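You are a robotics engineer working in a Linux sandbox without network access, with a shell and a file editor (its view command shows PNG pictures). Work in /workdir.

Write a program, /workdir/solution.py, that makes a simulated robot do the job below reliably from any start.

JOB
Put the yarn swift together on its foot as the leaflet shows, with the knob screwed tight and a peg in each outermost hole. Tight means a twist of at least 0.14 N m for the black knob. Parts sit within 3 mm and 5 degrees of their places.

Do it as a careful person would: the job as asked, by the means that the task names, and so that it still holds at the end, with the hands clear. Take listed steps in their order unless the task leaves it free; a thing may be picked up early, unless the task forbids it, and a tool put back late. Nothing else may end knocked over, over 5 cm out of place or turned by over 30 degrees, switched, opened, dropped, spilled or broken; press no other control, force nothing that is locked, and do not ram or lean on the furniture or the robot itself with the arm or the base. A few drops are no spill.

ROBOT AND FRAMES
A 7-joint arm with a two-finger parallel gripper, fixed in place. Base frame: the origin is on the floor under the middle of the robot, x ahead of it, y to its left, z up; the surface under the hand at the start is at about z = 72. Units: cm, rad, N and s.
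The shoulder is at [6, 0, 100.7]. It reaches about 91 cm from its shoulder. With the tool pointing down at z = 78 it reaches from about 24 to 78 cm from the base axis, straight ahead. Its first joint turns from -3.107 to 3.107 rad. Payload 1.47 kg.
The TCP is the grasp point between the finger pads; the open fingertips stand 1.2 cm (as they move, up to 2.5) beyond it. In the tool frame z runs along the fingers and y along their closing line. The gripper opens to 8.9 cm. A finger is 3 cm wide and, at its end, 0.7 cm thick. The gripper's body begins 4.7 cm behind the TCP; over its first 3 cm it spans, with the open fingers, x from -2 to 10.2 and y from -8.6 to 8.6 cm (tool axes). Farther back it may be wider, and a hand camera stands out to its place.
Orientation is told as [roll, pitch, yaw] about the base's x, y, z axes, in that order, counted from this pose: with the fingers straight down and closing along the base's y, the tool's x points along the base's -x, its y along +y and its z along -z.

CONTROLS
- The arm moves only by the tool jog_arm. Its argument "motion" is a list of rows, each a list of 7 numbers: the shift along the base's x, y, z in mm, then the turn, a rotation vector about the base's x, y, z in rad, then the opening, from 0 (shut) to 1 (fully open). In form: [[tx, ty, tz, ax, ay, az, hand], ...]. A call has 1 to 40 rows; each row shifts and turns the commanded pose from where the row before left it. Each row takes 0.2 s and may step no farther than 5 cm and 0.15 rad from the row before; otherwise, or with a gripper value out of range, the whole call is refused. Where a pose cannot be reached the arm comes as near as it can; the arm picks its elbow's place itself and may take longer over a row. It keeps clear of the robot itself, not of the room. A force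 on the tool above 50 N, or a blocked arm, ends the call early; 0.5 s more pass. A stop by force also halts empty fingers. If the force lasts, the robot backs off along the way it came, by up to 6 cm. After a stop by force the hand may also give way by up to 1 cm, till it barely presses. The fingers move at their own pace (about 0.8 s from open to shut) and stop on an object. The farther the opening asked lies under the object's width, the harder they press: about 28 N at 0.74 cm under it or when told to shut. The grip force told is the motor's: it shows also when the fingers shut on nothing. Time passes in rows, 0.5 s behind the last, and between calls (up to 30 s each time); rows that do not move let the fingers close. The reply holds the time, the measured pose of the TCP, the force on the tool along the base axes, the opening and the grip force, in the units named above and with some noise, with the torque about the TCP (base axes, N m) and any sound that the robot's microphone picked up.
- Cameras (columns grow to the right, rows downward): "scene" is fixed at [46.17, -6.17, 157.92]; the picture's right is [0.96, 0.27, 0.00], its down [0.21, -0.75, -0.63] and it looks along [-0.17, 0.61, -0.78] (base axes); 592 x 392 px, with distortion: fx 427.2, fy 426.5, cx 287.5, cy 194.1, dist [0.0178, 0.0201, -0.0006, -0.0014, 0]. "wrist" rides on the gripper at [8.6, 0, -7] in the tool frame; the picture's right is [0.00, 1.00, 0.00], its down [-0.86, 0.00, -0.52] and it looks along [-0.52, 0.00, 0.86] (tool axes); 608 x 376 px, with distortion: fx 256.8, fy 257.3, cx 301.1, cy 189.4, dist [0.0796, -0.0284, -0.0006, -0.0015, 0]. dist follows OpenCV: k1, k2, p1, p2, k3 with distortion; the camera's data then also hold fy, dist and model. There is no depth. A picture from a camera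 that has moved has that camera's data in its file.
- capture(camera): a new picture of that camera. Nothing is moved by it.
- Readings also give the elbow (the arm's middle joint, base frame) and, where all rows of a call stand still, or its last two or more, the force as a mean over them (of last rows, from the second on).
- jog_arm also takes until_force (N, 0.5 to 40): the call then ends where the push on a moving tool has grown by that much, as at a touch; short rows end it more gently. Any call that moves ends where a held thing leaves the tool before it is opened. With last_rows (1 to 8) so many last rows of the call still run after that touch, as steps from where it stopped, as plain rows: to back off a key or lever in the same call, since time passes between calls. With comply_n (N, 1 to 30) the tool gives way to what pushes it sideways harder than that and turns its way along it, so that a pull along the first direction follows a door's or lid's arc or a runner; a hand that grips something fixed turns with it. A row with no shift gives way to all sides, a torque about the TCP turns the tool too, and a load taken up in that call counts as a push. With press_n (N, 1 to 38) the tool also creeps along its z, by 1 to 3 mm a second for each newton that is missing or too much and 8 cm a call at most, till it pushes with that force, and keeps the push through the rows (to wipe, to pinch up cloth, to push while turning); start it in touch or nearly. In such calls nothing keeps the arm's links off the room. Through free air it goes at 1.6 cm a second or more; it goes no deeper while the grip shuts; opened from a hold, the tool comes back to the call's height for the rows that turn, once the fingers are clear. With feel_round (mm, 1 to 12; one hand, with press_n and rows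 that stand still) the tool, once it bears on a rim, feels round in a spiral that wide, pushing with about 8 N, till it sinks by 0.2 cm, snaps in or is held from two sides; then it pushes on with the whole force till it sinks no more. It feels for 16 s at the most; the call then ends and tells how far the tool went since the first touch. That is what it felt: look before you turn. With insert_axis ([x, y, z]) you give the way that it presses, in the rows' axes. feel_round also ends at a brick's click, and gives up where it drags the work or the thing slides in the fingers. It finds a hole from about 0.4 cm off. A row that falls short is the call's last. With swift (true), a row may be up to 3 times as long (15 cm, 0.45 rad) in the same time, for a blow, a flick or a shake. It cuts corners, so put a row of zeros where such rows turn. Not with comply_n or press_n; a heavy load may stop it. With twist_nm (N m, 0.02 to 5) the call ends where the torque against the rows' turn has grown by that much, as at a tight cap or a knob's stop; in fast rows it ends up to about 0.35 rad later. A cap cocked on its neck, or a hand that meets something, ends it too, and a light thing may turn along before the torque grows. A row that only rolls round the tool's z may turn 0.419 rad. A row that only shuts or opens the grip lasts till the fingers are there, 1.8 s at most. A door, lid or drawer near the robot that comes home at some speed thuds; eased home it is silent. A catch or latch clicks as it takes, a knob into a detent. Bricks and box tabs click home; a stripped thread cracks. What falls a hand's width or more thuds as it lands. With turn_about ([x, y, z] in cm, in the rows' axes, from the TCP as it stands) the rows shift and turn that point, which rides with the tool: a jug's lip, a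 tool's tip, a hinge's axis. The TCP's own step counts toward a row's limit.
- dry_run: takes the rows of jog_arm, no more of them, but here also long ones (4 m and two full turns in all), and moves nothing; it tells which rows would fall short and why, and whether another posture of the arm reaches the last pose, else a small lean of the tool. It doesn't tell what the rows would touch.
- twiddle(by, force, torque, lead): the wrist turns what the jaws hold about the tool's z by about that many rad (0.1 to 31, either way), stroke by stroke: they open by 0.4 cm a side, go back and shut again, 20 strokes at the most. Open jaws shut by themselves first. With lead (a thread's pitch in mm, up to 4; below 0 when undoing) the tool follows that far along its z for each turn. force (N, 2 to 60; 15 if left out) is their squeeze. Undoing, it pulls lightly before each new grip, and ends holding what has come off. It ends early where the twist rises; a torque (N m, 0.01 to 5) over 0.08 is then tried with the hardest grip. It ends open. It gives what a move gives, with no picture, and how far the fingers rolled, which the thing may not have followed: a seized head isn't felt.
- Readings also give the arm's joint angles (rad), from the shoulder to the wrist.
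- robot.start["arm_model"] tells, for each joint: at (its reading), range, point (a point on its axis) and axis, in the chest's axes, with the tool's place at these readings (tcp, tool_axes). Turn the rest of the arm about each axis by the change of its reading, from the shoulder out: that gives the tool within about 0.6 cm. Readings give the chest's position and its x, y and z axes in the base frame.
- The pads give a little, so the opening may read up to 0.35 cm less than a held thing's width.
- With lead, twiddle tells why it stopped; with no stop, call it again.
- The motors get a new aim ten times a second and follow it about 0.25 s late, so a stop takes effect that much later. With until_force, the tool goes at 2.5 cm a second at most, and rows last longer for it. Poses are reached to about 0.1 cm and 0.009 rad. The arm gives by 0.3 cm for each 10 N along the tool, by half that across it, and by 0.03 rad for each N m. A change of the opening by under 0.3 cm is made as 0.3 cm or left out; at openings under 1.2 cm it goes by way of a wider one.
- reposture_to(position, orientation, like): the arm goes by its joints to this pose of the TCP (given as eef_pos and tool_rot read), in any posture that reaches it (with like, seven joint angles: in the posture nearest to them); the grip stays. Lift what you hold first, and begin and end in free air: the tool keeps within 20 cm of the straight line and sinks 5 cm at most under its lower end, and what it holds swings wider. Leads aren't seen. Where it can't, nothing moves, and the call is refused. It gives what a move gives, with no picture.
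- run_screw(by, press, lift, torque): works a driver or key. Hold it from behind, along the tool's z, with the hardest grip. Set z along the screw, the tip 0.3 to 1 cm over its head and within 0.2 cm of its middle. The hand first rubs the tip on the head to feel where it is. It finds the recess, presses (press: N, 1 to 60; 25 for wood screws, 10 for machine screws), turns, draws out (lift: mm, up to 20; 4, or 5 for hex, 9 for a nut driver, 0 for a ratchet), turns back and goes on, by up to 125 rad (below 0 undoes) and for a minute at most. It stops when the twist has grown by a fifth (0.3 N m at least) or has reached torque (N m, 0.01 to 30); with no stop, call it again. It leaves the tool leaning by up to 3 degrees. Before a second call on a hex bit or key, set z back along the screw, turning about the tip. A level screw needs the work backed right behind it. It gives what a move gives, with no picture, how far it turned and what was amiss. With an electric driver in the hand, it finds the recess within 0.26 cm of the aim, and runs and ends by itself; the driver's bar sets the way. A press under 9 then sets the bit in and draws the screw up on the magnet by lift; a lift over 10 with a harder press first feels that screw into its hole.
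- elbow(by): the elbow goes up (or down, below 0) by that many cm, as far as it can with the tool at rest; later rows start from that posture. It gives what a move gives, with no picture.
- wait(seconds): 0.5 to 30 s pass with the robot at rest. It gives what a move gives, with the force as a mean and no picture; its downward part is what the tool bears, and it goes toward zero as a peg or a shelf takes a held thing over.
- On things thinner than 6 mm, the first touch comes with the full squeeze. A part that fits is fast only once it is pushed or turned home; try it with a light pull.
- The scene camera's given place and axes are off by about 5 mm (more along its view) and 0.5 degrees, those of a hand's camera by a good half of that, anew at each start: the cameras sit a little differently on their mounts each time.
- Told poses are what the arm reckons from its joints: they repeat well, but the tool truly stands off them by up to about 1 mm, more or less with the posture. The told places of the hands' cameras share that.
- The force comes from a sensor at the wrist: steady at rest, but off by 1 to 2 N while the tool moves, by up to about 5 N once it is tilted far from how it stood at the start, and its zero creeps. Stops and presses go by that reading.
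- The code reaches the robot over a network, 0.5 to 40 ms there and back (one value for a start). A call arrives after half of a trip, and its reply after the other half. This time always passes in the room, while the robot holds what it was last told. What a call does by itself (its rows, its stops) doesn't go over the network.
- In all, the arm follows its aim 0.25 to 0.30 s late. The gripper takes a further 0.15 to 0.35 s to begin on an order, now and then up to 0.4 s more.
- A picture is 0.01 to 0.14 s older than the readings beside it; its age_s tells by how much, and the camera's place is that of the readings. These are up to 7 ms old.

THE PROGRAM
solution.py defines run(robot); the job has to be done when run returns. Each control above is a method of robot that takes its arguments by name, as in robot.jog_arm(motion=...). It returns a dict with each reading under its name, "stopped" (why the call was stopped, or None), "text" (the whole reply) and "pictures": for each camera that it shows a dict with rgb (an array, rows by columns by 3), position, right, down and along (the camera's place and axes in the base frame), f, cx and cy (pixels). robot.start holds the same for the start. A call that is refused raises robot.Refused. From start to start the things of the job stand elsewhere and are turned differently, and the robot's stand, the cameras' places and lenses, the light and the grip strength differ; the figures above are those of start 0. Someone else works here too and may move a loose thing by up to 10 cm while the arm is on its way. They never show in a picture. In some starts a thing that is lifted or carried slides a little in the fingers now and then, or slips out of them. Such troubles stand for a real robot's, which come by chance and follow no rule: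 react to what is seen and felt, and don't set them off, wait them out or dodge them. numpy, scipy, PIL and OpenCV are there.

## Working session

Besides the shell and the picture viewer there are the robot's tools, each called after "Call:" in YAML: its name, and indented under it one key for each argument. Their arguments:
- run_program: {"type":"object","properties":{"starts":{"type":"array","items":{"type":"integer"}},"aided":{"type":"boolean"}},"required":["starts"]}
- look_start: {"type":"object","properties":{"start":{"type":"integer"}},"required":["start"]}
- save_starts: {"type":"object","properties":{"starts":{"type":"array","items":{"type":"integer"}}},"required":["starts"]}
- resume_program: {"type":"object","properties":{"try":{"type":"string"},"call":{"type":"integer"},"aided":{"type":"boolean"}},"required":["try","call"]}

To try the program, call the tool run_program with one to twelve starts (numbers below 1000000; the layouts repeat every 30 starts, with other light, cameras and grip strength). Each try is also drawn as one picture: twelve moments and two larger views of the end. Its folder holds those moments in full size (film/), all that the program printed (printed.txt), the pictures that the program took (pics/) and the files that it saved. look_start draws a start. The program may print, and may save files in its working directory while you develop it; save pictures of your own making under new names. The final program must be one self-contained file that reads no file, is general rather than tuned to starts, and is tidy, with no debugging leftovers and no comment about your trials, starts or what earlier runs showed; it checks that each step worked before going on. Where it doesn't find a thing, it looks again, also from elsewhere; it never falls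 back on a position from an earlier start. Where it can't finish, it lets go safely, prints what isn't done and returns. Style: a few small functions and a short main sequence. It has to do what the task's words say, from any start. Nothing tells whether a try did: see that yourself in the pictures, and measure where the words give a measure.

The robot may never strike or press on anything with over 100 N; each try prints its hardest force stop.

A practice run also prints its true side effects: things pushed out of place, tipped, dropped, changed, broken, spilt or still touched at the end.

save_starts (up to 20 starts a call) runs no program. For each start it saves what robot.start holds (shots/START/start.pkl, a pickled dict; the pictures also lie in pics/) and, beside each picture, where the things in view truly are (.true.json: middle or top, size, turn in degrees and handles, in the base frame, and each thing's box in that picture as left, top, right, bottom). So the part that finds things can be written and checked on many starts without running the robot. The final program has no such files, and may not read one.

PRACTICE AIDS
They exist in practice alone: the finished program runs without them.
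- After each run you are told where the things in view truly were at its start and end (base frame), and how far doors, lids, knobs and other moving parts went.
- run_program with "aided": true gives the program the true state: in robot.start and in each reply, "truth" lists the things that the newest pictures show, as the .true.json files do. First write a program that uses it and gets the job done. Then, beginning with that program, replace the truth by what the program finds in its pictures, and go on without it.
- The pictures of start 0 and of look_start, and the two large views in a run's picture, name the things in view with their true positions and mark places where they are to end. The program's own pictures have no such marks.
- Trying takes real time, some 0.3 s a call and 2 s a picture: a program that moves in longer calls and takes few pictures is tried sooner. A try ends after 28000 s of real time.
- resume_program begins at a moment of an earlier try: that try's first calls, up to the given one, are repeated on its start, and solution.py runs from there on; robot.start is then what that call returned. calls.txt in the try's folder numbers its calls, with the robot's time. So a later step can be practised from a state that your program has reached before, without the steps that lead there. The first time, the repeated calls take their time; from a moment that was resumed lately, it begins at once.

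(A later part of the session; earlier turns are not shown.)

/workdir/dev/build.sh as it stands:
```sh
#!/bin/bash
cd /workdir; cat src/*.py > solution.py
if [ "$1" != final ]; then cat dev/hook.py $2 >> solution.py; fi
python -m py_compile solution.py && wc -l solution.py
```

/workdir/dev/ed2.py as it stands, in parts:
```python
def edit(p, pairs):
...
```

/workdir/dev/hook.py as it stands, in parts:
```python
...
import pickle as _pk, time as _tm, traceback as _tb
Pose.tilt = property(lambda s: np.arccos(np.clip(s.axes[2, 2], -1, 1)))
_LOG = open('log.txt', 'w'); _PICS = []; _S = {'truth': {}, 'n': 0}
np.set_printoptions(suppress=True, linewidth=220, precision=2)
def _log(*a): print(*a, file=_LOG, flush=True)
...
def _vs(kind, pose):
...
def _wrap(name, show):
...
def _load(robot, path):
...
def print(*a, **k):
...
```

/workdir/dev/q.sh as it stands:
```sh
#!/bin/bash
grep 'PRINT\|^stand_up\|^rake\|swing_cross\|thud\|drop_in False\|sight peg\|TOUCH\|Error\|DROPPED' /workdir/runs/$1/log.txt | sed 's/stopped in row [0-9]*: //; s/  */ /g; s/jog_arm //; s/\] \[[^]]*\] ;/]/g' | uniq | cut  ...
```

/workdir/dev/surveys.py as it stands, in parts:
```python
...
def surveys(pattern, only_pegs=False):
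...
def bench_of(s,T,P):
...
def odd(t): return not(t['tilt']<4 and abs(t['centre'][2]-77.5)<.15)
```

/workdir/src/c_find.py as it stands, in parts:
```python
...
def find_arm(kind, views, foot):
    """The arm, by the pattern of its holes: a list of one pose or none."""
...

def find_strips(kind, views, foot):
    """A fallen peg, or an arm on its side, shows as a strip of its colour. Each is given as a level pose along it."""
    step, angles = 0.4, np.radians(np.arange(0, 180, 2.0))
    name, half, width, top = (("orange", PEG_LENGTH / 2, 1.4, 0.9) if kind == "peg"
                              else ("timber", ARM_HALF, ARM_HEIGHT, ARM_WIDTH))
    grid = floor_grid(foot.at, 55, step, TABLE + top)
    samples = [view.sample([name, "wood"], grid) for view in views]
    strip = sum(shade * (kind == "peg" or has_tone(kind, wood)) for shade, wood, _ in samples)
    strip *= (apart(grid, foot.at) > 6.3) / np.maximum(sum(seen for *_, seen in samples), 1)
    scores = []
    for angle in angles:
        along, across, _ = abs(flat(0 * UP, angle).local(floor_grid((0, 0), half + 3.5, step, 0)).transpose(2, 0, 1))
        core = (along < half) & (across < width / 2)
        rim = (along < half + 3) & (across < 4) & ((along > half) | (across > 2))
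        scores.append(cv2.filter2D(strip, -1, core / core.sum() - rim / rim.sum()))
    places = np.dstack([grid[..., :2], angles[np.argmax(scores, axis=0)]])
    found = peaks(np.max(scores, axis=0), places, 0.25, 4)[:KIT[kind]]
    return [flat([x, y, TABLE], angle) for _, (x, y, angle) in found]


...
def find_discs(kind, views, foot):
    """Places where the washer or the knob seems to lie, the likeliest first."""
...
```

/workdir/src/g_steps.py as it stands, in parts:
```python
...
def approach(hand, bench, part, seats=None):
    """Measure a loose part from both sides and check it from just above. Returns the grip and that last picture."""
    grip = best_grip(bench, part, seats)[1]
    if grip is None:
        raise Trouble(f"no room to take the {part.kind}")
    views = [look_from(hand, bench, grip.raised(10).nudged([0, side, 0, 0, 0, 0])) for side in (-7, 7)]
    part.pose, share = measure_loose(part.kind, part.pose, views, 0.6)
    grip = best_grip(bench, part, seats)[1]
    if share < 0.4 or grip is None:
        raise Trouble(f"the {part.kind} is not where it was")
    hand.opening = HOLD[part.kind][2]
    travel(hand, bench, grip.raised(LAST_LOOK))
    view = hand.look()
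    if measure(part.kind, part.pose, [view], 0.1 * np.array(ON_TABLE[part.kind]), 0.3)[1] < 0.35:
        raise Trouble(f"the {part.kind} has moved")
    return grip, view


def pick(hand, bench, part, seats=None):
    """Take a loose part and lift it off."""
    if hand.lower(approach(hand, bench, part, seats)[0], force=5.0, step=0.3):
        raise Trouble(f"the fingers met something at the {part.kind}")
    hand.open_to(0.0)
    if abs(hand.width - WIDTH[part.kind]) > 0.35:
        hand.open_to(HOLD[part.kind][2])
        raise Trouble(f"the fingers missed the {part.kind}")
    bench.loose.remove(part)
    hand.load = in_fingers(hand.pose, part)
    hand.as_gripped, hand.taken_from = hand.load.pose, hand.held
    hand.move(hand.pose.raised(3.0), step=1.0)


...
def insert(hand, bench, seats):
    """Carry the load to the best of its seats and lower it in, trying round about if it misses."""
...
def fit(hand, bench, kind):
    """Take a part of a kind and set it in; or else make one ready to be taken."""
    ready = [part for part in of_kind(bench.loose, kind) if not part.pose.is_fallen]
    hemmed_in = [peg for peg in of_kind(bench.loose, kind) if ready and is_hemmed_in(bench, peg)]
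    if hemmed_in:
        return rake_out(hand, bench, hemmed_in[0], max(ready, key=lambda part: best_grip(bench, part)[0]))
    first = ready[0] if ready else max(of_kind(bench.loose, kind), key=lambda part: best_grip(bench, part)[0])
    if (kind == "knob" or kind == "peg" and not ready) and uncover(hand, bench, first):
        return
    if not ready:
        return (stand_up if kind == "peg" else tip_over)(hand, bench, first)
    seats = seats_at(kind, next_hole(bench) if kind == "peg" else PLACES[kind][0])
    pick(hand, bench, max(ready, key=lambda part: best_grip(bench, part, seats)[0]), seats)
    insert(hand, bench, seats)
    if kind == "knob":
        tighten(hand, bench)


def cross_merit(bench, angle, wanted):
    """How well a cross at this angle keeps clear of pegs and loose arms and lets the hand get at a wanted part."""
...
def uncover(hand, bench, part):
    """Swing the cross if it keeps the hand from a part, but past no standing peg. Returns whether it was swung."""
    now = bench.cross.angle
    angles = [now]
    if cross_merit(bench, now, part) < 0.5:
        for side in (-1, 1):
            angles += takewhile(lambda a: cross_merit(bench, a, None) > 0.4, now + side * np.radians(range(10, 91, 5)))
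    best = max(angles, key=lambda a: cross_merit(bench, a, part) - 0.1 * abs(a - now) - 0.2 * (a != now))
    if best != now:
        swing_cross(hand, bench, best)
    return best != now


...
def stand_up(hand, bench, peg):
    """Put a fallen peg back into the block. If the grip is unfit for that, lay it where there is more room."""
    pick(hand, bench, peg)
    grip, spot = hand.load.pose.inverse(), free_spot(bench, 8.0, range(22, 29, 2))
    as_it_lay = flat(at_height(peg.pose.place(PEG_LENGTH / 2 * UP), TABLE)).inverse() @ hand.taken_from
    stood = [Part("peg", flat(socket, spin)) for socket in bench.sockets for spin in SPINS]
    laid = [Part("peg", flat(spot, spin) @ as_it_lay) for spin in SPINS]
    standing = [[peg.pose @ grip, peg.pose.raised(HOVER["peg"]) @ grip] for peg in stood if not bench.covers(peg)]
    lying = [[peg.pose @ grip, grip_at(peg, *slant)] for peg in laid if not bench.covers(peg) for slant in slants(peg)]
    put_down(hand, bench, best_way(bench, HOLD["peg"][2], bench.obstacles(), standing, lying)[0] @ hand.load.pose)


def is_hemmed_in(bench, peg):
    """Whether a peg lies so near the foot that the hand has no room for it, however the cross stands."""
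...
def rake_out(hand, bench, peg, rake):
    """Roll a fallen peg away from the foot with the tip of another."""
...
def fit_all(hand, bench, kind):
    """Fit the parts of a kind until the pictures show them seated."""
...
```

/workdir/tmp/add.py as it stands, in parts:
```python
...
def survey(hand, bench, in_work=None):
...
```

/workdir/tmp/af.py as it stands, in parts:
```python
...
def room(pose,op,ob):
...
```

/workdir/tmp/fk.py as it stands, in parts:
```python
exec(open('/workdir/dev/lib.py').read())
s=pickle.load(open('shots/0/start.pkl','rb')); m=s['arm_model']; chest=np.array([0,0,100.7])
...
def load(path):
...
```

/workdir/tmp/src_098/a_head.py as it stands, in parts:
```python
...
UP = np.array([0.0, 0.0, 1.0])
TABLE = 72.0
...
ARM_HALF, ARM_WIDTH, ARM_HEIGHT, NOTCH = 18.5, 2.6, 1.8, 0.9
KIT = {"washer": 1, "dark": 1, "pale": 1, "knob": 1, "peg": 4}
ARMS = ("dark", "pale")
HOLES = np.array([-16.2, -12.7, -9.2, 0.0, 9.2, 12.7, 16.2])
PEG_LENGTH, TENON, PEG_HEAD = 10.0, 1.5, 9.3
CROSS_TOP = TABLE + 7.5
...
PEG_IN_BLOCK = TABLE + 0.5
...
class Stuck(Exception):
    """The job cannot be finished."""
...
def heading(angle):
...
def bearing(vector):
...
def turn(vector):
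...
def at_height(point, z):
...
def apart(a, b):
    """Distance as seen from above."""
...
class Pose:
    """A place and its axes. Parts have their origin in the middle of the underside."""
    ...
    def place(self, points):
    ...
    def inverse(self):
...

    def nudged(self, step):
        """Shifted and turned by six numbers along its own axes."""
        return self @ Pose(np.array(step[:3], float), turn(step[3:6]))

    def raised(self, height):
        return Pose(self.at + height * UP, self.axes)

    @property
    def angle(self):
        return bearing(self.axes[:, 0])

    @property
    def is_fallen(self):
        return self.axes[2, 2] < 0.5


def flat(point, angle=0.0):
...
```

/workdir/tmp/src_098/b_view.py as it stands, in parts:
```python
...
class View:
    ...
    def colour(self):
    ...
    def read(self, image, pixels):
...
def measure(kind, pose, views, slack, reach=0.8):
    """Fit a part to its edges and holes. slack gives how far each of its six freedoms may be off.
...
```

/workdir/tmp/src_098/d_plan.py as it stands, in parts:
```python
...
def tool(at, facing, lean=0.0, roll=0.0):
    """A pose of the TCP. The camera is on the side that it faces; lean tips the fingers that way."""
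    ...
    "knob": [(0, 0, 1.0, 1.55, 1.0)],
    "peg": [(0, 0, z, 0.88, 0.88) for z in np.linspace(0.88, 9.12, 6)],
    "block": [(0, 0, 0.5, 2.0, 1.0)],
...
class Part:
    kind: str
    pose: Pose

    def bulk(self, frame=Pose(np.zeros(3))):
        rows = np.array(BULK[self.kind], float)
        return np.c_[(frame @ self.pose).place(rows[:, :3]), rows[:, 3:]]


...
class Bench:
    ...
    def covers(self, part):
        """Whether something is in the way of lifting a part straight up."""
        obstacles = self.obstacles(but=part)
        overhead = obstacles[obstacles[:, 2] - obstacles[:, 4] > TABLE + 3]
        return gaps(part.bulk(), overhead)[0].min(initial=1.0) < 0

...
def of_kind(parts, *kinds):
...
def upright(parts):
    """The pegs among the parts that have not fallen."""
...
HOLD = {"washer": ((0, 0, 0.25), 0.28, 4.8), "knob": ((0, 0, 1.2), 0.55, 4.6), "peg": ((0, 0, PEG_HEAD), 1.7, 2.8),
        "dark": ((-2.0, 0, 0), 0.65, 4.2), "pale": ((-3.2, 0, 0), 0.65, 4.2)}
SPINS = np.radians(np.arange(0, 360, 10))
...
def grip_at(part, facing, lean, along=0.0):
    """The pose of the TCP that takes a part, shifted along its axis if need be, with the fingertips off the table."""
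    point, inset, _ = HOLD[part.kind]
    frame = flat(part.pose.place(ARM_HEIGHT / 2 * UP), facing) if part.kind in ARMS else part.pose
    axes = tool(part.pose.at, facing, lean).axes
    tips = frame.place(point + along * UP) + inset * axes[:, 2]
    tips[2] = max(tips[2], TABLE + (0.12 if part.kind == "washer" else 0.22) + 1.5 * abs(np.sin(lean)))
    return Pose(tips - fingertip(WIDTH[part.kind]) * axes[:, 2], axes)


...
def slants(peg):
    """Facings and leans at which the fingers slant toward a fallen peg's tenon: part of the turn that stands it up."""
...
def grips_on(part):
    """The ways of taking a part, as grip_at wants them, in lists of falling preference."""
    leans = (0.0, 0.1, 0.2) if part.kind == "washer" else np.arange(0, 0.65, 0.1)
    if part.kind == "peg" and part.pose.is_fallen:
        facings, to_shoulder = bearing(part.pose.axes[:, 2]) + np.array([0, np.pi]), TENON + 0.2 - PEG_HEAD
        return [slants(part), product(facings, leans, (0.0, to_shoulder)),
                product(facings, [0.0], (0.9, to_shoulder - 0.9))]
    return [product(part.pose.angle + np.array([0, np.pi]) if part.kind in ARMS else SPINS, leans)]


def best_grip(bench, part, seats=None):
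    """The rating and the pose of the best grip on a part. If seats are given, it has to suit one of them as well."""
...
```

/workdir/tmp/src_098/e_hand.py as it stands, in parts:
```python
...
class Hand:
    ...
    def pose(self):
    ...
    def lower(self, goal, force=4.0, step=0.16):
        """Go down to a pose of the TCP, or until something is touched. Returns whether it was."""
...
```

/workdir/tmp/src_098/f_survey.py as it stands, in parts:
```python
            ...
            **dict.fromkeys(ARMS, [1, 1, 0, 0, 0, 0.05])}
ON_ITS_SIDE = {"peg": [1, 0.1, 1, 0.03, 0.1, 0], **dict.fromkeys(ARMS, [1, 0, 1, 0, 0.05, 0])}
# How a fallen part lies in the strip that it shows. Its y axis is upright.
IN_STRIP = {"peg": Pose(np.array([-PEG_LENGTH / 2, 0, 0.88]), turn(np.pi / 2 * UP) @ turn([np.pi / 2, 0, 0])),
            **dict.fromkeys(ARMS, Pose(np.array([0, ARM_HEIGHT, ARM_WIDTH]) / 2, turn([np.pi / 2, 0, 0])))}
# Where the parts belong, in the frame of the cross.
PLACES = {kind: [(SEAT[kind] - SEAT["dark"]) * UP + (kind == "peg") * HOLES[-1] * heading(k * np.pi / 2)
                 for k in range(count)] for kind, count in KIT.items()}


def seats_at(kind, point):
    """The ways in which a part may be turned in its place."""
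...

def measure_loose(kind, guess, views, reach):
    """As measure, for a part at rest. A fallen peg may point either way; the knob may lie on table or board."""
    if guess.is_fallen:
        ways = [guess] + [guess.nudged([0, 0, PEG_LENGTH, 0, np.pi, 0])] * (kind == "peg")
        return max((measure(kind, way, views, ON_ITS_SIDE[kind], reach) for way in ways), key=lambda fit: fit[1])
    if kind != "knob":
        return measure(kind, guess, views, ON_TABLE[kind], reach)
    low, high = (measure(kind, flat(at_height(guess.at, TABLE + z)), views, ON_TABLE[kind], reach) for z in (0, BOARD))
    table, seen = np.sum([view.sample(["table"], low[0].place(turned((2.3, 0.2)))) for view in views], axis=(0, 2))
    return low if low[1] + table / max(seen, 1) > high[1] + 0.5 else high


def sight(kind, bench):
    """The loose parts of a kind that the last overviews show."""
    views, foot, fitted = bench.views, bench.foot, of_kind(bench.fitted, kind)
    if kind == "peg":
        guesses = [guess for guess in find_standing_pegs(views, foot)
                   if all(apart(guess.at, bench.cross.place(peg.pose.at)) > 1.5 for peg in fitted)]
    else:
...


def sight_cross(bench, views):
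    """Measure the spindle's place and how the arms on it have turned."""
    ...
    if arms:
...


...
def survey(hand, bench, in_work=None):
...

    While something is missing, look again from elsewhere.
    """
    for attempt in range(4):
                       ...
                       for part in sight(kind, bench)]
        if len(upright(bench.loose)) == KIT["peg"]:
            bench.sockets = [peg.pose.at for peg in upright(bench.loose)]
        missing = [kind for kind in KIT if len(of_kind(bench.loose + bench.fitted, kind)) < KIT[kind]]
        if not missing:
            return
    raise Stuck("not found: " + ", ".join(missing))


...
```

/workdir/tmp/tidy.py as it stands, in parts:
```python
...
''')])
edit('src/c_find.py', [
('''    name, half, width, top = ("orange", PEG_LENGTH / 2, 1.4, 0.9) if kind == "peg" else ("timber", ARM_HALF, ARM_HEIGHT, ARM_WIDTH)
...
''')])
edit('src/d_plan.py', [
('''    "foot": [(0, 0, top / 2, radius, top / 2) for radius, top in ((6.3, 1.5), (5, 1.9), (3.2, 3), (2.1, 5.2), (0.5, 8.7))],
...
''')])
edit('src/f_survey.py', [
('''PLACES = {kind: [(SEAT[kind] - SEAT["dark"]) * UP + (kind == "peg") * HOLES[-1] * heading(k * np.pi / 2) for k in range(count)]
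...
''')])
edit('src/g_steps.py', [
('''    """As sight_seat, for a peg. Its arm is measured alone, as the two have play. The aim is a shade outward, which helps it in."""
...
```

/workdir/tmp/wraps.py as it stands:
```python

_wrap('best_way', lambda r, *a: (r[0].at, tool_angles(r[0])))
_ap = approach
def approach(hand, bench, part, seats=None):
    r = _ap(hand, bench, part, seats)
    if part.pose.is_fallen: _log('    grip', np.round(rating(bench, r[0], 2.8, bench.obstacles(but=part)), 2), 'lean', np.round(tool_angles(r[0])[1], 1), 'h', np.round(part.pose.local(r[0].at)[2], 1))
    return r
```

```bash
cd /workdir && python - <<'EOF'
import sys; sys.path.insert(0,'dev')
from ed2 import edit
edit('src/a_head.py', [
('PEG_LENGTH, TENON, PEG_HEAD = 10.0, 1.5, 9.3', 'PEG_LENGTH, PEG_RADIUS, TENON, PEG_HEAD = 10.0, 0.88, 1.5, 9.3'),
('''    @property
    def is_fallen(self):
        return self.axes[2, 2] < 0.5
''', '''    @property
    def tilt(self):
        return np.arccos(np.clip(self.axes[2, 2], -1, 1))

    @property
    def is_fallen(self):
        return self.tilt > np.pi / 3
'''),
])
edit('src/c_find.py', [
('''def find_strips(kind, views, foot):
    """A fallen peg, or an arm on its side, shows as a strip of its colour. Each is given as a level pose along it."""
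''', '''# How a fallen part lies in the strip that it shows. Its y axis is upright.
IN_STRIP = {"peg": Pose(np.array([-PEG_LENGTH / 2, 0, PEG_RADIUS]), turn(np.pi / 2 * UP) @ turn([np.pi / 2, 0, 0])),
            **dict.fromkeys(ARMS, Pose(np.array([0, ARM_HEIGHT, ARM_WIDTH]) / 2, turn([np.pi / 2, 0, 0])))}


def find_fallen(kind, views, foot):
    """Fallen pegs, or an arm on its side: each shows as a strip of its colour."""
'''),
('    return [flat([x, y, TABLE], angle) for _, (x, y, angle) in found]', '    return [flat([x, y, TABLE], angle) @ IN_STRIP[kind] for _, (x, y, angle) in found]'),
])
edit('src/d_plan.py', [
('    "peg": [(0, 0, z, 0.88, 0.88) for z in np.linspace(0.88, 9.12, 6)],', '    "peg": [(0, 0, z, PEG_RADIUS, PEG_RADIUS) for z in np.linspace(PEG_RADIUS, PEG_LENGTH - PEG_RADIUS, 6)],'),
('''    pose: Pose

    def bulk''', '''    pose: Pose
    astray: bool = False  # it has been dropped, and rests otherwise than it was laid out

    def bulk'''),
('obstacles[:, 4] > TABLE + 3]', 'obstacles[:, 4] > TABLE + 1.5]'),
(('    """The pose of the TCP that takes a part, shifted', '    return Pose(tips - fingertip'),
'''    """The pose of the TCP that takes a part, shifted along its axis if need be, with the fingertips off the ground."""
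    point, inset, _ = HOLD[part.kind]
    frame = flat(part.pose.place(ARM_HEIGHT / 2 * UP), facing) if part.kind in ARMS else part.pose
    axes, taken = tool(part.pose.at, facing, lean).axes, frame.place(point + along * UP)
    ground = max(TABLE, taken[2] - PEG_RADIUS) if part.kind == "peg" and part.pose.is_fallen else TABLE
    tips = taken + inset * axes[:, 2]
    tips[2] = max(tips[2], ground + (0.12 if part.kind == "washer" else 0.22) + 1.5 * abs(np.sin(lean)))
'''),
(('    if part.kind == "peg" and part.pose.is_fallen:\n        facings', '    return [product(part.pose.angle'),
'''    facings, to_shoulder = bearing(part.pose.axes[:, 2]) + np.array([0, np.pi]), TENON + 0.2 - PEG_HEAD
    if part.kind == "peg" and part.pose.is_fallen:
        return [slants(part), product(facings, leans, (0.0, to_shoulder)),
                product(facings, [0.0], (0.9, to_shoulder - 0.9))]
    if part.kind == "peg" and part.pose.tilt > 0.1:
        return [zip(facings, (-part.pose.tilt, part.pose.tilt)), product(facings, leans)]
'''),
])
edit('src/f_survey.py', [
(('ON_ITS_SIDE = {', '# Where the parts belong'),
'''ASTRAY = {"peg": [0.5, 0.5, 0.5, 0.1, 0.1, 0], **dict.fromkeys(ARMS, [1, 0, 1, 0, 0.05, 0])}
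'''),
(('def measure_loose(', '    if kind != "knob":'),
'''def measure_loose(part, views, reach):
    """As measure, for a part at rest. A fallen peg may point either way; the knob may lie on table or board."""
    kind, guess = part.kind, part.pose
    if part.astray:
        ways = [guess] + [guess.nudged([0, 0, PEG_LENGTH, 0, np.pi, 0])] * (kind == "peg" and int(guess.is_fallen))
        return max((measure(kind, way, views, ASTRAY[kind], reach) for way in ways), key=itemgetter(1))
'''),
(('def sight(kind, bench):', 'def sight_cross('),
'''def borne_out(kind, guesses, views, astray=False):
    """The parts that the views show where they were guessed, each with its share of agreeing marks."""
    fits = [measure_loose(Part(kind, guess, astray), views, 0.8) for guess in guesses]
    return [(Part(kind, pose, astray), share) for pose, share in fits if share > (0.65 if astray else 0.4)]


def best_first(fits):
    return [part for part, _ in sorted(fits, key=itemgetter(1), reverse=True)]


def distinct(pegs):
    """The pegs, less those that are an earlier one seen again."""
    middles = [peg.pose.place(PEG_LENGTH / 2 * UP) for peg in pegs]
    return [peg for k, peg in enumerate(pegs) if all(apart(middles[k], other) > 1.5 for other in middles[:k])]


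def sight_pegs(bench):
    """The pegs in the block. If too few show clearly there, also those that lie, stand on the cross or lean on it."""
    views, standing = bench.views, partial(find_standing_pegs, bench.views, bench.foot)
    seated = [Part("peg", bench.cross @ peg.pose) for peg in of_kind(bench.fitted, "peg")]
    fits = borne_out("peg", standing(flat(PEG_IN_BLOCK * UP)), views)
    pegs = distinct(seated + [peg for peg, share in fits if share > 0.6])
    if len(pegs) < KIT["peg"]:
        leaning = [Pose(TABLE * UP, turn(0.38 * heading(bench.cross.angle + k * np.pi / 2))) for k in range(4)]
        guesses = sum(map(standing, [flat(CROSS_TOP * UP)] + leaning), find_fallen("peg", views, bench.foot))
        pegs = distinct(pegs + best_first(fits + borne_out("peg", guesses, views, astray=True)))
    return pegs[len(seated):KIT["peg"]]


def sight(kind, bench):
    """The loose parts of a kind that the last overviews show."""
    views, foot = bench.views, bench.foot
    if kind == "peg":
        return sight_pegs(bench)
    if kind in ARMS:
        on_its_side = borne_out(kind, find_fallen(kind, views, foot), views, astray=True)
        return best_first(borne_out(kind, find_arm(kind, views, foot), views) + on_its_side)[:1]
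    return [part for part, _ in borne_out(kind, find_discs(kind, views, foot)[:3], views)][:1]


'''),
('    While something is missing, look again from elsewhere.\n', '    While something is missing, look again from elsewhere. A missing peg may yet show when the others are gone.\n'),
('''        if len(upright(bench.loose)) == KIT["peg"]:
            bench.sockets = [peg.pose.at for peg in upright(bench.loose)]
''', '''        in_block = [peg.pose.at for peg in of_kind(bench.loose, "peg") if not peg.astray]
        if in_work != "peg" and len(in_block) >= len(bench.sockets):
            bench.sockets = in_block
'''),
('''    raise Stuck("not found: " + ", ".join(missing))
''', '''    if missing != ["peg"] or not of_kind(bench.loose, "peg"):
        raise Stuck("not found: " + ", ".join(missing))
'''),
])
edit('src/g_steps.py', [
('measure_loose(part.kind, part.pose, views, 0.6)', 'measure_loose(part, views, 0.6)'),
('''    """Take a loose part and lift it off."""
    if hand.lower(approach(hand, bench, part, seats)[0], force=5.0, step=0.3):
''', '''    """Take a loose part and lift it off. Beside a fallen peg, the fingertips may come down on the board."""
    grip = approach(hand, bench, part, seats)[0]
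    if hand.lower(grip, force=5.0, step=0.3) and not (part.astray and hand.pose.at[2] < grip.at[2] + 0.3):
'''),
(('    ready = [part for part in of_kind(bench.loose, kind) if not part.pose.is_fallen]', '    seats = seats_at(kind, next_hole'),
'''    loose = sorted(of_kind(bench.loose, kind), key=lambda part: (part.pose.is_fallen, -best_grip(bench, part)[0]))
    first, ready = loose[0], [part for part in loose if not part.astray]
    hemmed_in = [peg for peg in loose if ready and is_hemmed_in(bench, peg)]
    if hemmed_in:
        return rake_out(hand, bench, hemmed_in[0], ready[0])
    awkward = kind == "knob" or kind == "peg" and (first.pose.is_fallen or best_grip(bench, first)[0] < 0)
    if awkward and uncover(hand, bench, first):
        return
    if first.astray:
        return (stand_up if kind == "peg" else tip_over)(hand, bench, first)
'''),
('''    now = bench.cross.angle
    angles = [now]
''', '''    now = bench.cross.angle
    angles, least = [now], min(cross_merit(bench, now, None), 0.4)
'''),
('''            angles += takewhile(lambda a: cross_merit(bench, a, None) > 0.4, now + side * np.radians(range(10, 91, 5)))
''', '''            swing = now + side * np.radians(range(10, 91, 5))
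            angles += takewhile(lambda a: cross_merit(bench, a, None) > least, swing)
'''),
('''    """Put a fallen peg back into the block. If the grip is unfit for that, lay it where there is more room."""''',
 '''    """Put a stray peg back into the block. If the grip is unfit for that, lay it where there is more room."""'''),
('''    as_it_lay = flat(at_height(peg.pose.place(PEG_LENGTH / 2 * UP), TABLE)).inverse() @ hand.taken_from
''', '''    as_it_lay = flat(peg.pose.place(PEG_LENGTH / 2 * UP) - PEG_RADIUS * UP).inverse() @ hand.taken_from
'''),
('''    laid = [Part("peg", flat(spot, spin) @ as_it_lay) for spin in SPINS]''', '''    laid = [Part("peg", flat(spot, spin) @ as_it_lay) for spin in SPINS if as_it_lay.is_fallen]'''),
])
edit('dev/hook.py', [("Pose.tilt = property(lambda s: np.arccos(np.clip(s.axes[2, 2], -1, 1)))\n", ""),
("""f"{p.pose.at} {_vs(kind, p.pose)[5:].split('truetilt')[0]};\"""", """f"{p.pose.at}{' ASTRAY t%.0f' % np.degrees(p.pose.tilt) if p.astray else ''} {_vs(kind, p.pose)[5:].split('truetilt')[0]};\"""")])
edit('dev/lib.py', [("Pose.tilt = property(lambda s: np.arccos(np.clip(s.axes[2, 2], -1, 1)))", "")])
EOF
cat > tmp/fp6.py <<'EOF'
import sys; sys.path.insert(0,'dev')
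from surveys import *
last=None;cnt=0; stat={}
for run,i,n,s,T,P in surveys(sys.argv[1]):
    b,loose=bench_of(s,T,P)
    if len(of_kind(b.fitted,*ARMS))<2 or not loose: continue
    O=[t for t in loose if odd(t)]
    cnt=cnt+1 if run==last and O else 0; last=run
    if cnt>4: continue
    found=sight('peg',b)
    err=[min(np.linalg.norm(p.pose.place(5*UP)-t['centre']) for t in loose) for p in found]
    key=(bool(O),len(found)==len(loose),max(err,default=0)<.6,sum(p.astray for p in found)==len(O)); stat[key]=stat.get(key,0)+1
    if not all(key[1:]): print(run[1:].replace('_start',':'),i,len(loose),[(t['centre'][2],t['tilt']) for t in O],' | '.join(f"{'A' if p.astray else ''}t{np.degrees(p.pose.tilt):.0f} e{e:.1f}" for p,e in zip(found,err)))
print(stat)
EOF
dev/build.sh final && timeout 560 python tmp/fp6.py '099*,070*,090_start28*'
```

```text
1555 solution.py
70:212 60 2 [(84.5, 0)] t0 e0.1
70:212 63 2 [(84.5, 0)] t0 e0.1
70:212 66 2 [(84.5, 0)] t0 e0.1
70:213 41 4 [(76.1, 39)] t0 e0.1 | t0 e0.1 | t0 e0.1
70:213 44 4 [(76.1, 39)] t0 e0.1 | t0 e0.1 | t0 e0.1
70:213 47 4 [(76.1, 39)] t0 e0.1 | t0 e0.1 | t0 e0.1
70:213 50 4 [(76.1, 39)] t0 e0.1 | t0 e0.1 | t0 e0.1
70:220 58 4 [(84.5, 0)] t0 e0.0 | t0 e0.0 | t0 e0.0
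70:221 63 2 [(74.8, 92), (77.6, 20)] At19 e1.4 | At97 e1.2
70:221 66 2 [(74.8, 92), (77.6, 20)] At93 e0.3 | At19 e0.7
70:221 69 2 [(74.8, 92), (77.6, 20)] At93 e0.5 | t0 e0.1
90:281 66 4 [(77.0, 0)] t0 e0.0 | t0 e0.1 | t0 e0.1 | t0 e0.5
90:281 74 4 [(77.0, 0)] t0 e0.1 | t0 e0.1 | t0 e0.1 | t0 e0.5
90:281 85 3 [(77.0, 0)] t0 e0.0 | t0 e0.1 | t0 e0.5
90:281 96 2 [(77.0, 0)] t0 e0.1 | t0 e0.5
99:306 79 1 [] 
99:309 41 4 [(77.0, 1)] t0 e0.1 | t0 e0.2 | t0 e0.2 | t0 e0.5
99:309 44 4 [(77.0, 1)] t0 e0.1 | t0 e0.5 | t0 e0.1 | t0 e0.1
99:309 47 4 [(77.0, 1)] t0 e0.2 | t0 e0.5 | At92 e6.3
99:75 97 2 [(73.3, 91)] At92 e0.2 | At93 e5.8
99:76 48 3 [(72.9, 90), (72.9, 90)] At90 e0.2 | At90 e0.1
99:76 54 3 [(72.9, 90), (72.9, 90)] At91 e0.1 | At90 e0.1
99:77 58 4 [(72.9, 90)] t0 e0.0 | At91 e0.0
99:78 51 4 [(76.8, 22)] t0 e0.1 | t0 e0.2 | t0 e0.1
99:78 54 4 [(76.8, 22)] t0 e0.1 | At21 e0.5
99:79 46 4 [(72.9, 90)] At88 e0.2
99:80 52 4 [] t0 e0.1 | At18 e1.1
99:81 69 3 [] t0 e0.3
99:82 46 4 [] 
99:84 87 2 [(84.5, 0)] t0 e0.1
99:84 90 2 [(84.5, 0)] At20 e1.2
{(False, True, np.True_, True): 95, (True, True, np.True_, True): 56, (True, False, np.True_, False): 10, (True, True, np.False_, True): 2, (True, True, np.True_, False): 7, (False, False, True, True): 3, (True, False, np.False_, True): 2, (True, True, np.False_, False): 1, (True, False, np.True_, True): 5, (False, False, np.False_, False): 1}
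```

```bash
cd /workdir
cat > tmp/mkstates.py <<'EOF'
import glob,re,pickle
out={}
for d in sorted(glob.glob('/workdir/runs/099_*')+glob.glob('/workdir/runs/090_*')+glob.glob('/workdir/runs/070_*')):
    t=open(d+'/log.txt').read()
    m=re.search(r'DROPPED.*?\n.*?\[(\d+)\] wait t=([\d.]+)',t,re.S)
    if m: out[float(m[2])]=d+'/state_peg.pkl'; print(d[14:],m[1],end='; ')
pickle.dump(out,open('/workdir/tmp/states.pkl','wb'))
EOF
python tmp/mkstates.py
cat > tmp/resume_any.py <<'EOF'
def _run(robot):
    S = _pk.load(open('/workdir/tmp/states.pkl', 'rb')); k = min(S, key=lambda c: abs(c - robot.start['clock'])); _log('FROM', S[k], k, robot.start['clock'])
    hand, bench = _load(robot, S[k])
    try:
        survey(hand, bench, 'peg')
        fit_all(hand, bench, 'peg'); print('done')
    except Stuck as s: print(s)
_wrap('rake_out', None)
EOF
cat tmp/wraps.py tmp/resume_any.py > tmp/add.py; dev/build.sh dev tmp/add.py; grep -A1 DROPPED runs/070_start212/log.txt | cut -c1-150
```

```text
070_start210 237; 070_start211 229; 070_start212 202; 070_start213 156; 070_start214 201; 070_start215 149; 070_start216 146; 070_start218 246; 070_start219 226; 070_start220 186; 070_start221 208; 090_start270 237; 090_start271 260; 090_start272 140; 090_start273 172; 090_start275 151; 090_start277 259; 090_start278 179; 090_start279 242; 090_start281 226; 090_start282 257; 099_start306 254; 099_start309 158; 099_start75 315; 099_start76 175; 099_start77 196; 099_start78 189; 099_start79 151; 099_start80 167; 099_start81 266; 099_start82 149; 099_start83 243; 099_start84 296; 1654 solution.py
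DROPPED 201
  [202] wait t=595.0 [37.77, 40.03, 93.24] F [-0.1, -0.3, 0.0] w 2.76    
```

Call:
resume_program:
  try: "099_start84"
  call: 296
  aided: true

```text
start 84: the program ran to its end; ended at 1025 s after 97 calls; force stops 0; side effects: none; picture: runs/101_start84/film.png
truly, at the start (base frame, cm): brass washer middle [58.8, 22.2, 73.4], turned -20.0 degrees; dark swift arm middle [38.8, 58.0, 72.9], turned -49.0 degrees; pale swift arm middle [31.3, 60.6, 72.9], turned -40.0 degrees; swift peg middle [66.2, 37.5, 77.5], turned -20.0 degrees; swift peg middle [62.7, 38.8, 77.5], turned -20.0 degrees; swift peg middle [65.0, 33.9, 77.5], turned -20.0 degrees; swift peg middle [61.4, 35.2, 77.5], turned -20.0 degrees; black knob middle [50.5, 11.7, 73.0], turned -68.0 degrees; peg board middle [60.3, 26.4, 73.0], turned -20.0 degrees
truly, at the end (base frame, cm): dark swift arm middle [48.5, 37.1, 78.6], turned -135.0 degrees; pale swift arm middle [48.5, 37.1, 78.6], turned -45.0 degrees; swift peg middle [60.1, 25.7, 83.0], turned -3.0 degrees; swift peg middle [37.0, 48.5, 83.0], turned 5.0 degrees; swift peg middle [37.0, 25.6, 83.0], turned -125.0 degrees; swift peg middle [60.0, 48.6, 83.0], turned -44.0 degrees; black knob middle [48.4, 37.1, 80.6], turned -61.0 degrees; peg board middle [60.3, 26.5, 73.0], turned -20.0 degrees; leaflet middle [71.1, 53.1, 85.3], turned -47.0 degrees
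done
```

Call:
resume_program:
  try: "099_start75"
  call: 315
  aided: true

```text
start 75: the program ran to its end; ended at 2792 s after 851 calls; force stops 0; side effects: none; picture: runs/102_start75/film.png
truly, at the start (base frame, cm): brass washer middle [43.6, 16.1, 73.4], turned -41.0 degrees; dark swift arm middle [20.7, 53.7, 72.9], turned -47.0 degrees; pale swift arm middle [15.1, 59.3, 72.9], turned -39.0 degrees; swift peg middle [56.0, 27.7, 77.5], turned -41.0 degrees; swift peg middle [53.1, 30.2, 77.5], turned -41.0 degrees; swift peg middle [53.6, 24.8, 77.5], turned -41.0 degrees; swift peg middle [50.7, 27.3, 77.5], turned -41.0 degrees; black knob middle [42.4, 39.9, 73.0], turned -28.0 degrees
truly, at the end (base frame, cm): dark swift arm middle [34.2, 37.1, 78.6], turned -28.0 degrees; pale swift arm middle [34.2, 37.1, 78.6], turned -116.0 degrees; swift peg middle [41.8, 51.5, 83.0], turned 89.0 degrees; swift peg middle [20.5, 44.5, 83.5], turned -44.0 degrees; swift peg middle [35.7, 62.9, 72.9], turned 155.0 degrees; swift peg middle [26.6, 22.8, 83.0], turned 160.0 degrees; black knob middle [34.3, 37.1, 80.6], turned -89.0 degrees; peg board middle [46.5, 19.5, 73.0], turned -41.0 degrees; leaflet middle [57.0, 52.4, 85.3], turned -44.0 degrees; light switch rocker middle [71.1, 54.1, 119.3], turned to 7.0 degrees (shut -7.0, open 7.0)
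truly, parts that move: light switch rocker turns from -7 (shut) to 7 (open) degrees: 7 at the start, 7 to 7 on the way, 7 at the end
a part slipped out of the fingers; looking again
no room to take the peg; looking again
no room to take the peg; looking again
no room to take the peg; looking again
no room to take the peg; looking again
no room to take the peg; looking again
no room to take the peg; looking again
no room to take the peg; looking again
no room to take the peg; looking again
the peg is not where it was; looking again
no room to take the peg; looking again
no room to take the peg; looking again
the peg does not go into its place
```

Call:
resume_program:
  try: "090_start282"
  call: 257
  aided: true

```text
start 282: the program ran to its end; ended at 2038 s after 505 calls; force stops 0; side effects: none; picture: runs/103_start282/film.png
truly, at the start (base frame, cm): brass washer middle [44.4, 31.4, 73.4], turned -56.0 degrees; dark swift arm middle [27.9, 68.3, 72.9], turned -46.0 degrees; pale swift arm middle [29.6, 80.0, 72.9], turned 130.0 degrees; swift peg middle [59.5, 39.2, 77.5], turned -56.0 degrees; swift peg middle [57.4, 42.3, 77.5], turned -56.0 degrees; swift peg middle [56.4, 37.1, 77.5], turned -56.0 degrees; swift peg middle [54.2, 40.2, 77.5], turned -56.0 degrees; black knob middle [49.0, 34.4, 73.4], turned 39.0 degrees; peg board middle [48.1, 33.9, 73.0], turned -56.0 degrees
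truly, at the end (base frame, cm): dark swift arm middle [37.8, 47.7, 78.6], turned 48.0 degrees; pale swift arm middle [37.8, 47.7, 78.6], turned 139.0 degrees; swift peg middle [25.9, 58.6, 83.0], turned -118.0 degrees; swift peg middle [49.8, 36.8, 83.0], turned -50.0 degrees; swift peg middle [53.7, 45.4, 72.9], turned 156.0 degrees; swift peg middle [48.4, 59.8, 83.4], turned -4.0 degrees; black knob middle [37.8, 47.7, 80.6], turned -70.0 degrees; peg board middle [48.2, 33.8, 73.0], turned -56.0 degrees; leaflet middle [59.8, 60.8, 85.3], turned -46.0 degrees; light switch rocker middle [74.6, 64.7, 119.3], turned to 7.0 degrees (shut -7.0, open 7.0)
truly, parts that move: light switch rocker turns from -7 (shut) to 7 (open) degrees: 7 at the start, 7 to 7 on the way, 7 at the end
no room to take the peg; looking again
no room to take the peg; looking again
no room to take the peg; looking again
no room to take the peg; looking again
no room to take the peg; looking again
no room to take the peg; looking again
no room to take the peg; looking again
no room to take the peg; looking again
no room to take the peg; looking again
no room to take the peg; looking again
no room to take the peg; looking again
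no room to take the peg; looking again
no room to take the peg; looking again
no room to take the peg; looking again
no room to take the peg; looking again
the peg does not go into its place
```

Call:
resume_program:
  try: "070_start221"
  call: 208
  aided: true

```text
start 221: the program ran to its end; ended at 898 s after 133 calls; force stops 0; side effects: none; picture: runs/104_start221/film.png
truly, at the start (base frame, cm): brass washer middle [39.2, 28.6, 73.4], turned -46.0 degrees; dark swift arm middle [21.6, 65.2, 72.9], turned -46.0 degrees; pale swift arm middle [18.8, 71.3, 72.9], turned -47.0 degrees; swift peg middle [52.8, 38.9, 77.5], turned -46.0 degrees; swift peg middle [50.1, 41.6, 77.5], turned -46.0 degrees; swift peg middle [50.0, 36.3, 77.5], turned -46.0 degrees; swift peg middle [47.4, 39.0, 77.5], turned -46.0 degrees; black knob middle [27.8, 58.4, 73.0], turned -156.0 degrees; peg board middle [42.5, 31.7, 73.0], turned -46.0 degrees
truly, at the end (base frame, cm): dark swift arm middle [34.3, 44.2, 78.6], turned 45.0 degrees; pale swift arm middle [34.3, 44.3, 78.6], turned -45.0 degrees; swift peg middle [45.8, 32.7, 83.0], turned 96.0 degrees; swift peg middle [22.9, 55.7, 83.0], turned 23.0 degrees; swift peg middle [45.8, 55.7, 83.0], turned -1.0 degrees; swift peg middle [22.8, 32.8, 83.0], turned 49.0 degrees; black knob middle [34.3, 44.2, 80.6], turned -151.0 degrees; peg board middle [42.5, 31.6, 73.0], turned -46.0 degrees; leaflet middle [57.1, 59.2, 85.3], turned -45.0 degrees; light switch rocker middle [71.1, 61.2, 119.3], turned to 7.0 degrees (shut -7.0, open 7.0)
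truly, parts that move: light switch rocker turns from -7 (shut) to 7 (open) degrees: 7 at the start, 7 to 7 on the way, 7 at the end
done
```

```bash
cd /workdir; cp solution.py tmp/dev_solution.py; cat tmp/src_098/*.py > solution.py
for r in 102_start75 103_start282; do echo == $r; grep 'PRINT\|^stand_up\|^rake\|swing_cross\|thud\|drop_in\|sight peg\|TOUCH\|Error\|best_way\|grip \|let_go\|slipped\|left the' runs/$r/log.txt | sed 's/stopped in row [0-9]*: //; s/  */ /g; s/jog_arm //' | uniq | cut -c1-150 | head -32; done
```

```text
== 102_start75
 sight peg [53.12 30.12 72.5 ] [ 0.02 -0.08 0. ] ; [52.31 18.24 73.35] ASTRAY t92 [-0.05 -0.13 -0.13] ;
 drop_in True
 let_go peg [18.57 32.94 78.29] F [0.5, 0.1, -1.0]
 [31] t=902.0 [18.55, 32.98, 88.33] F [0.6, 0.0, -0.8] w 1.64 ['heard: thud'] 
 sight peg [36.69 20.86 73.09] ASTRAY t91 [-0.08 -0.17 0.1 ] ; [37.72 67.42 72.87] ASTRAY t90 [-0.08 -0.02 -0.03] ; [52.31 18.21 73.39] ASTRAY t92 [-0
 sight peg [37.67 67.45 72.86] ASTRAY t91 [-0.12 0. -0.12] ; [36.77 20.92 72.85] ASTRAY t90 [-0.01 -0.09 -0.03] ; [43.04 22.37 72.69] ASTRAY t89 [-0.1
 sight peg [37.75 67.43 72.83] ASTRAY t90 [-0.06 0. -0.08] ; [36.72 20.88 73.03] ASTRAY t90 [-0.06 -0.12 0.1 ] ; [52.29 18.22 73.35] ASTRAY t92 [-0.06
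 sight peg [36.75 20.93 72.99] ASTRAY t90 [-0.03 -0.08 0.06] ; [37.55 67.34 73.08] ASTRAY t90 [-0.27 -0.09 0.2 ] ; [52.28 18.26 73.41] ASTRAY t91 [-0.
stand_up peg
 grip 1.12 lean 0.0 h 1.7
 best_way (array([18.6 , 47.67, 74.72]), array([-0.24, 0. , -0. ]))
 let_go peg [20.3 47.31 72.91] F [0.5, -0.2, -0.7]
 sight peg [37.68 67.42 72.91] ASTRAY t90 [-0.11 -0.02 -0.02] ; [20.31 47.3 72.78] ASTRAY t90 [-0.05 -0.12 -0.13] ; [36.7 20.89 73.12] ASTRAY t91 [-0.
 sight peg [36.75 20.91 72.89] ASTRAY t89 [-0.04 -0.08 0.03] ; [20.28 47.33 72.88] ASTRAY t90 [-0.08 -0.1 -0.04] ; [37.67 67.42 72.87] ASTRAY t91 [-0.
 sight peg [37.75 67.4 72.86] ASTRAY t90 [-0.06 -0.03 -0.04] ; [36.7 20.86 73.06] ASTRAY t90 [-0.09 -0.14 0.12] ;
 sight peg [37.5 67.3 73.1] ASTRAY t90 [-0.31 -0.13 0.2 ] ; [36.71 20.89 72.95] ASTRAY t90 [-0.06 -0.13 0.04] ; [20.3 47.3 72.86] ASTRAY t90 [-0.06 -0
stand_up peg
 grip 0.76 lean -0.4 h 9.6
 best_way (array([54.04, 26.5 , 82.12]), array([0.52, 1.17, 0. ]))
 let_go peg [56.05 27.68 72.58] F [0.9, -0.2, 0.6]
 sight peg [56.04 27.58 72.5 ] [-0.06 -0.12 0. ] ; [37.71 67.39 72.89] ASTRAY t90 [-0.1 -0.04 0. ] ; [36.67 20.85 73.07] ASTRAY t91 [-0.1 -0.17 0.1 ] 
 sight peg [56.06 27.61 72.5 ] [-0.04 -0.09 0. ] ; [36.76 20.91 72.86] ASTRAY t90 [-0.02 -0.09 -0.01] ; [37.68 67.44 72.86] ASTRAY t91 [-0.11 -0. -0.1
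 sight peg [37.76 67.45 72.87] ASTRAY t90 [-0.06 0.02 -0.02] ; [36.7 20.85 73.05] ASTRAY t91 [-0.09 -0.14 0.1 ] ; [63.74 33.81 73.8 ] ASTRAY t93 [ 3.7
 sight peg [56.05 27.62 72.5 ] [-0.05 -0.08 0. ] ; [36.72 20.92 73.04] ASTRAY t91 [-0.05 -0.12 0.08] ; [37.53 67.29 73.12] ASTRAY t90 [-0.28 -0.14 0.2
 drop_in True
 let_go peg [33.67 53.35 78.24] F [0.5, 0.0, -1.2]
 sight peg [37.67 67.44 72.93] ASTRAY t91 [-0.09 -0.02 -0.01] ; [36.69 20.9 73.12] ASTRAY t91 [-0.08 -0.13 0.14] ;
 sight peg [37.71 67.49 72.82] ASTRAY t91 [-0.07 0.04 -0.14] ; [36.77 20.91 72.83] ASTRAY t89 [-0.02 -0.07 -0.01] ;
 sight peg [36.72 20.84 73.1 ] ASTRAY t91 [-0.07 -0.14 0.13] ; [37.77 67.4 72.82] ASTRAY t90 [-0.05 -0.03 -0.05] ;
 sight peg [36.73 20.93 72.99] ASTRAY t90 [-0.03 -0.12 0.06] ; [37.57 67.33 73.06] ASTRAY t90 [-0.25 -0.1 0.2 ] ;
 best_way (array([34.76, 24.33, 80.57]), array([1.61, 0. , 0. ]))
 swing_cross 61.99229537706211
== 103_start282
 sight peg [54.93 44.88 72.25] ASTRAY t21 [ 0. -0.19 0.1 ] ;
 best_way (array([28.74, 46.44, 80.57]), array([0.13, 0. , 0. ]))
 swing_cross 112.4703290759912
 sight peg [49.06 41.14 73.13] ASTRAY t91 [-0.04 -0.08 0.15] ;
 best_way (array([29.37, 43.98, 80.57]), array([0.41, 0. , 0. ]))
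 swing_cross 138.65178205244894
 sight peg [49.09 41.12 73.02] ASTRAY t90 [-0.02 -0.1 0.09] ; [27.08 35.3 79.5 ] ASTRAY t1 [-0.13 -0.17 2.1 ] ;
stand_up peg
 best_way (array([54.25, 40.11, 82.61]), array([ 0.7 , -0.04, 0. ]))
 let_go peg [54.22 40.17 72.59] F [0.1, -0.7, 2.5]
 sight peg [54.18 40.12 72.5 ] [-0.02 -0.08 0. ] ; [49.1 41.14 73.04] ASTRAY t90 [-0.01 -0.08 0.11] ;
rake_out peg peg
 best_way (array([48.74, 46.37, 82.46]), array([0.87, 0.01, 0. ]))
 let_go peg [54.28 40.07 72.62] F [0.2, -0.3, 2.3]
 sight peg [54.33 40.06 72.5 ] [ 0.03 -0.14 0. ] ; [51.6 40.73 73.07] ASTRAY t90 [-0.02 -0.13 0.15] ;
 [114] t=1006.9 [48.51, 59.37, 88.49] F [-0.3, -0.1, 0.3] w 1.68 TOUCH 
 drop_in True
 let_go peg [48.47 59.61 78.41] F [-0.3, -0.1, 0.3]
 sight peg [51.62 40.74 73.03] ASTRAY t90 [-0. -0.12 0.11] ;
 sight peg [51.68 40.7 72.88] ASTRAY t90 [ 0.05 -0.15 -0.01] ;
 sight peg [51.61 40.71 73.02] ASTRAY t90 [-0.02 -0.14 0.11] ;
 sight peg [51.64 40.73 72.96] ASTRAY t90 [ 0.02 -0.12 0.07] ;
stand_up peg
PRINT no room to take the peg; looking again
 sight peg [51.63 40.73 72.98] ASTRAY t90 [ 0.01 -0.12 0.08] ;
 sight peg [51.69 40.71 72.9 ] ASTRAY t90 [ 0.06 -0.13 0.01] ;
 sight peg [51.63 40.71 73.03] ASTRAY t90 [-0. -0.14 0.11] ;
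 sight peg [51.64 40.73 72.94] ASTRAY t90 [ 0.02 -0.12 0.06] ;
stand_up peg
PRINT no room to take the peg; looking again
 sight peg [51.61 40.71 72.98] ASTRAY t90 [-0.01 -0.14 0.09] ;
 sight peg [51.69 40.72 72.9 ] ASTRAY t90 [ 0.06 -0.12 0.02] ;
```

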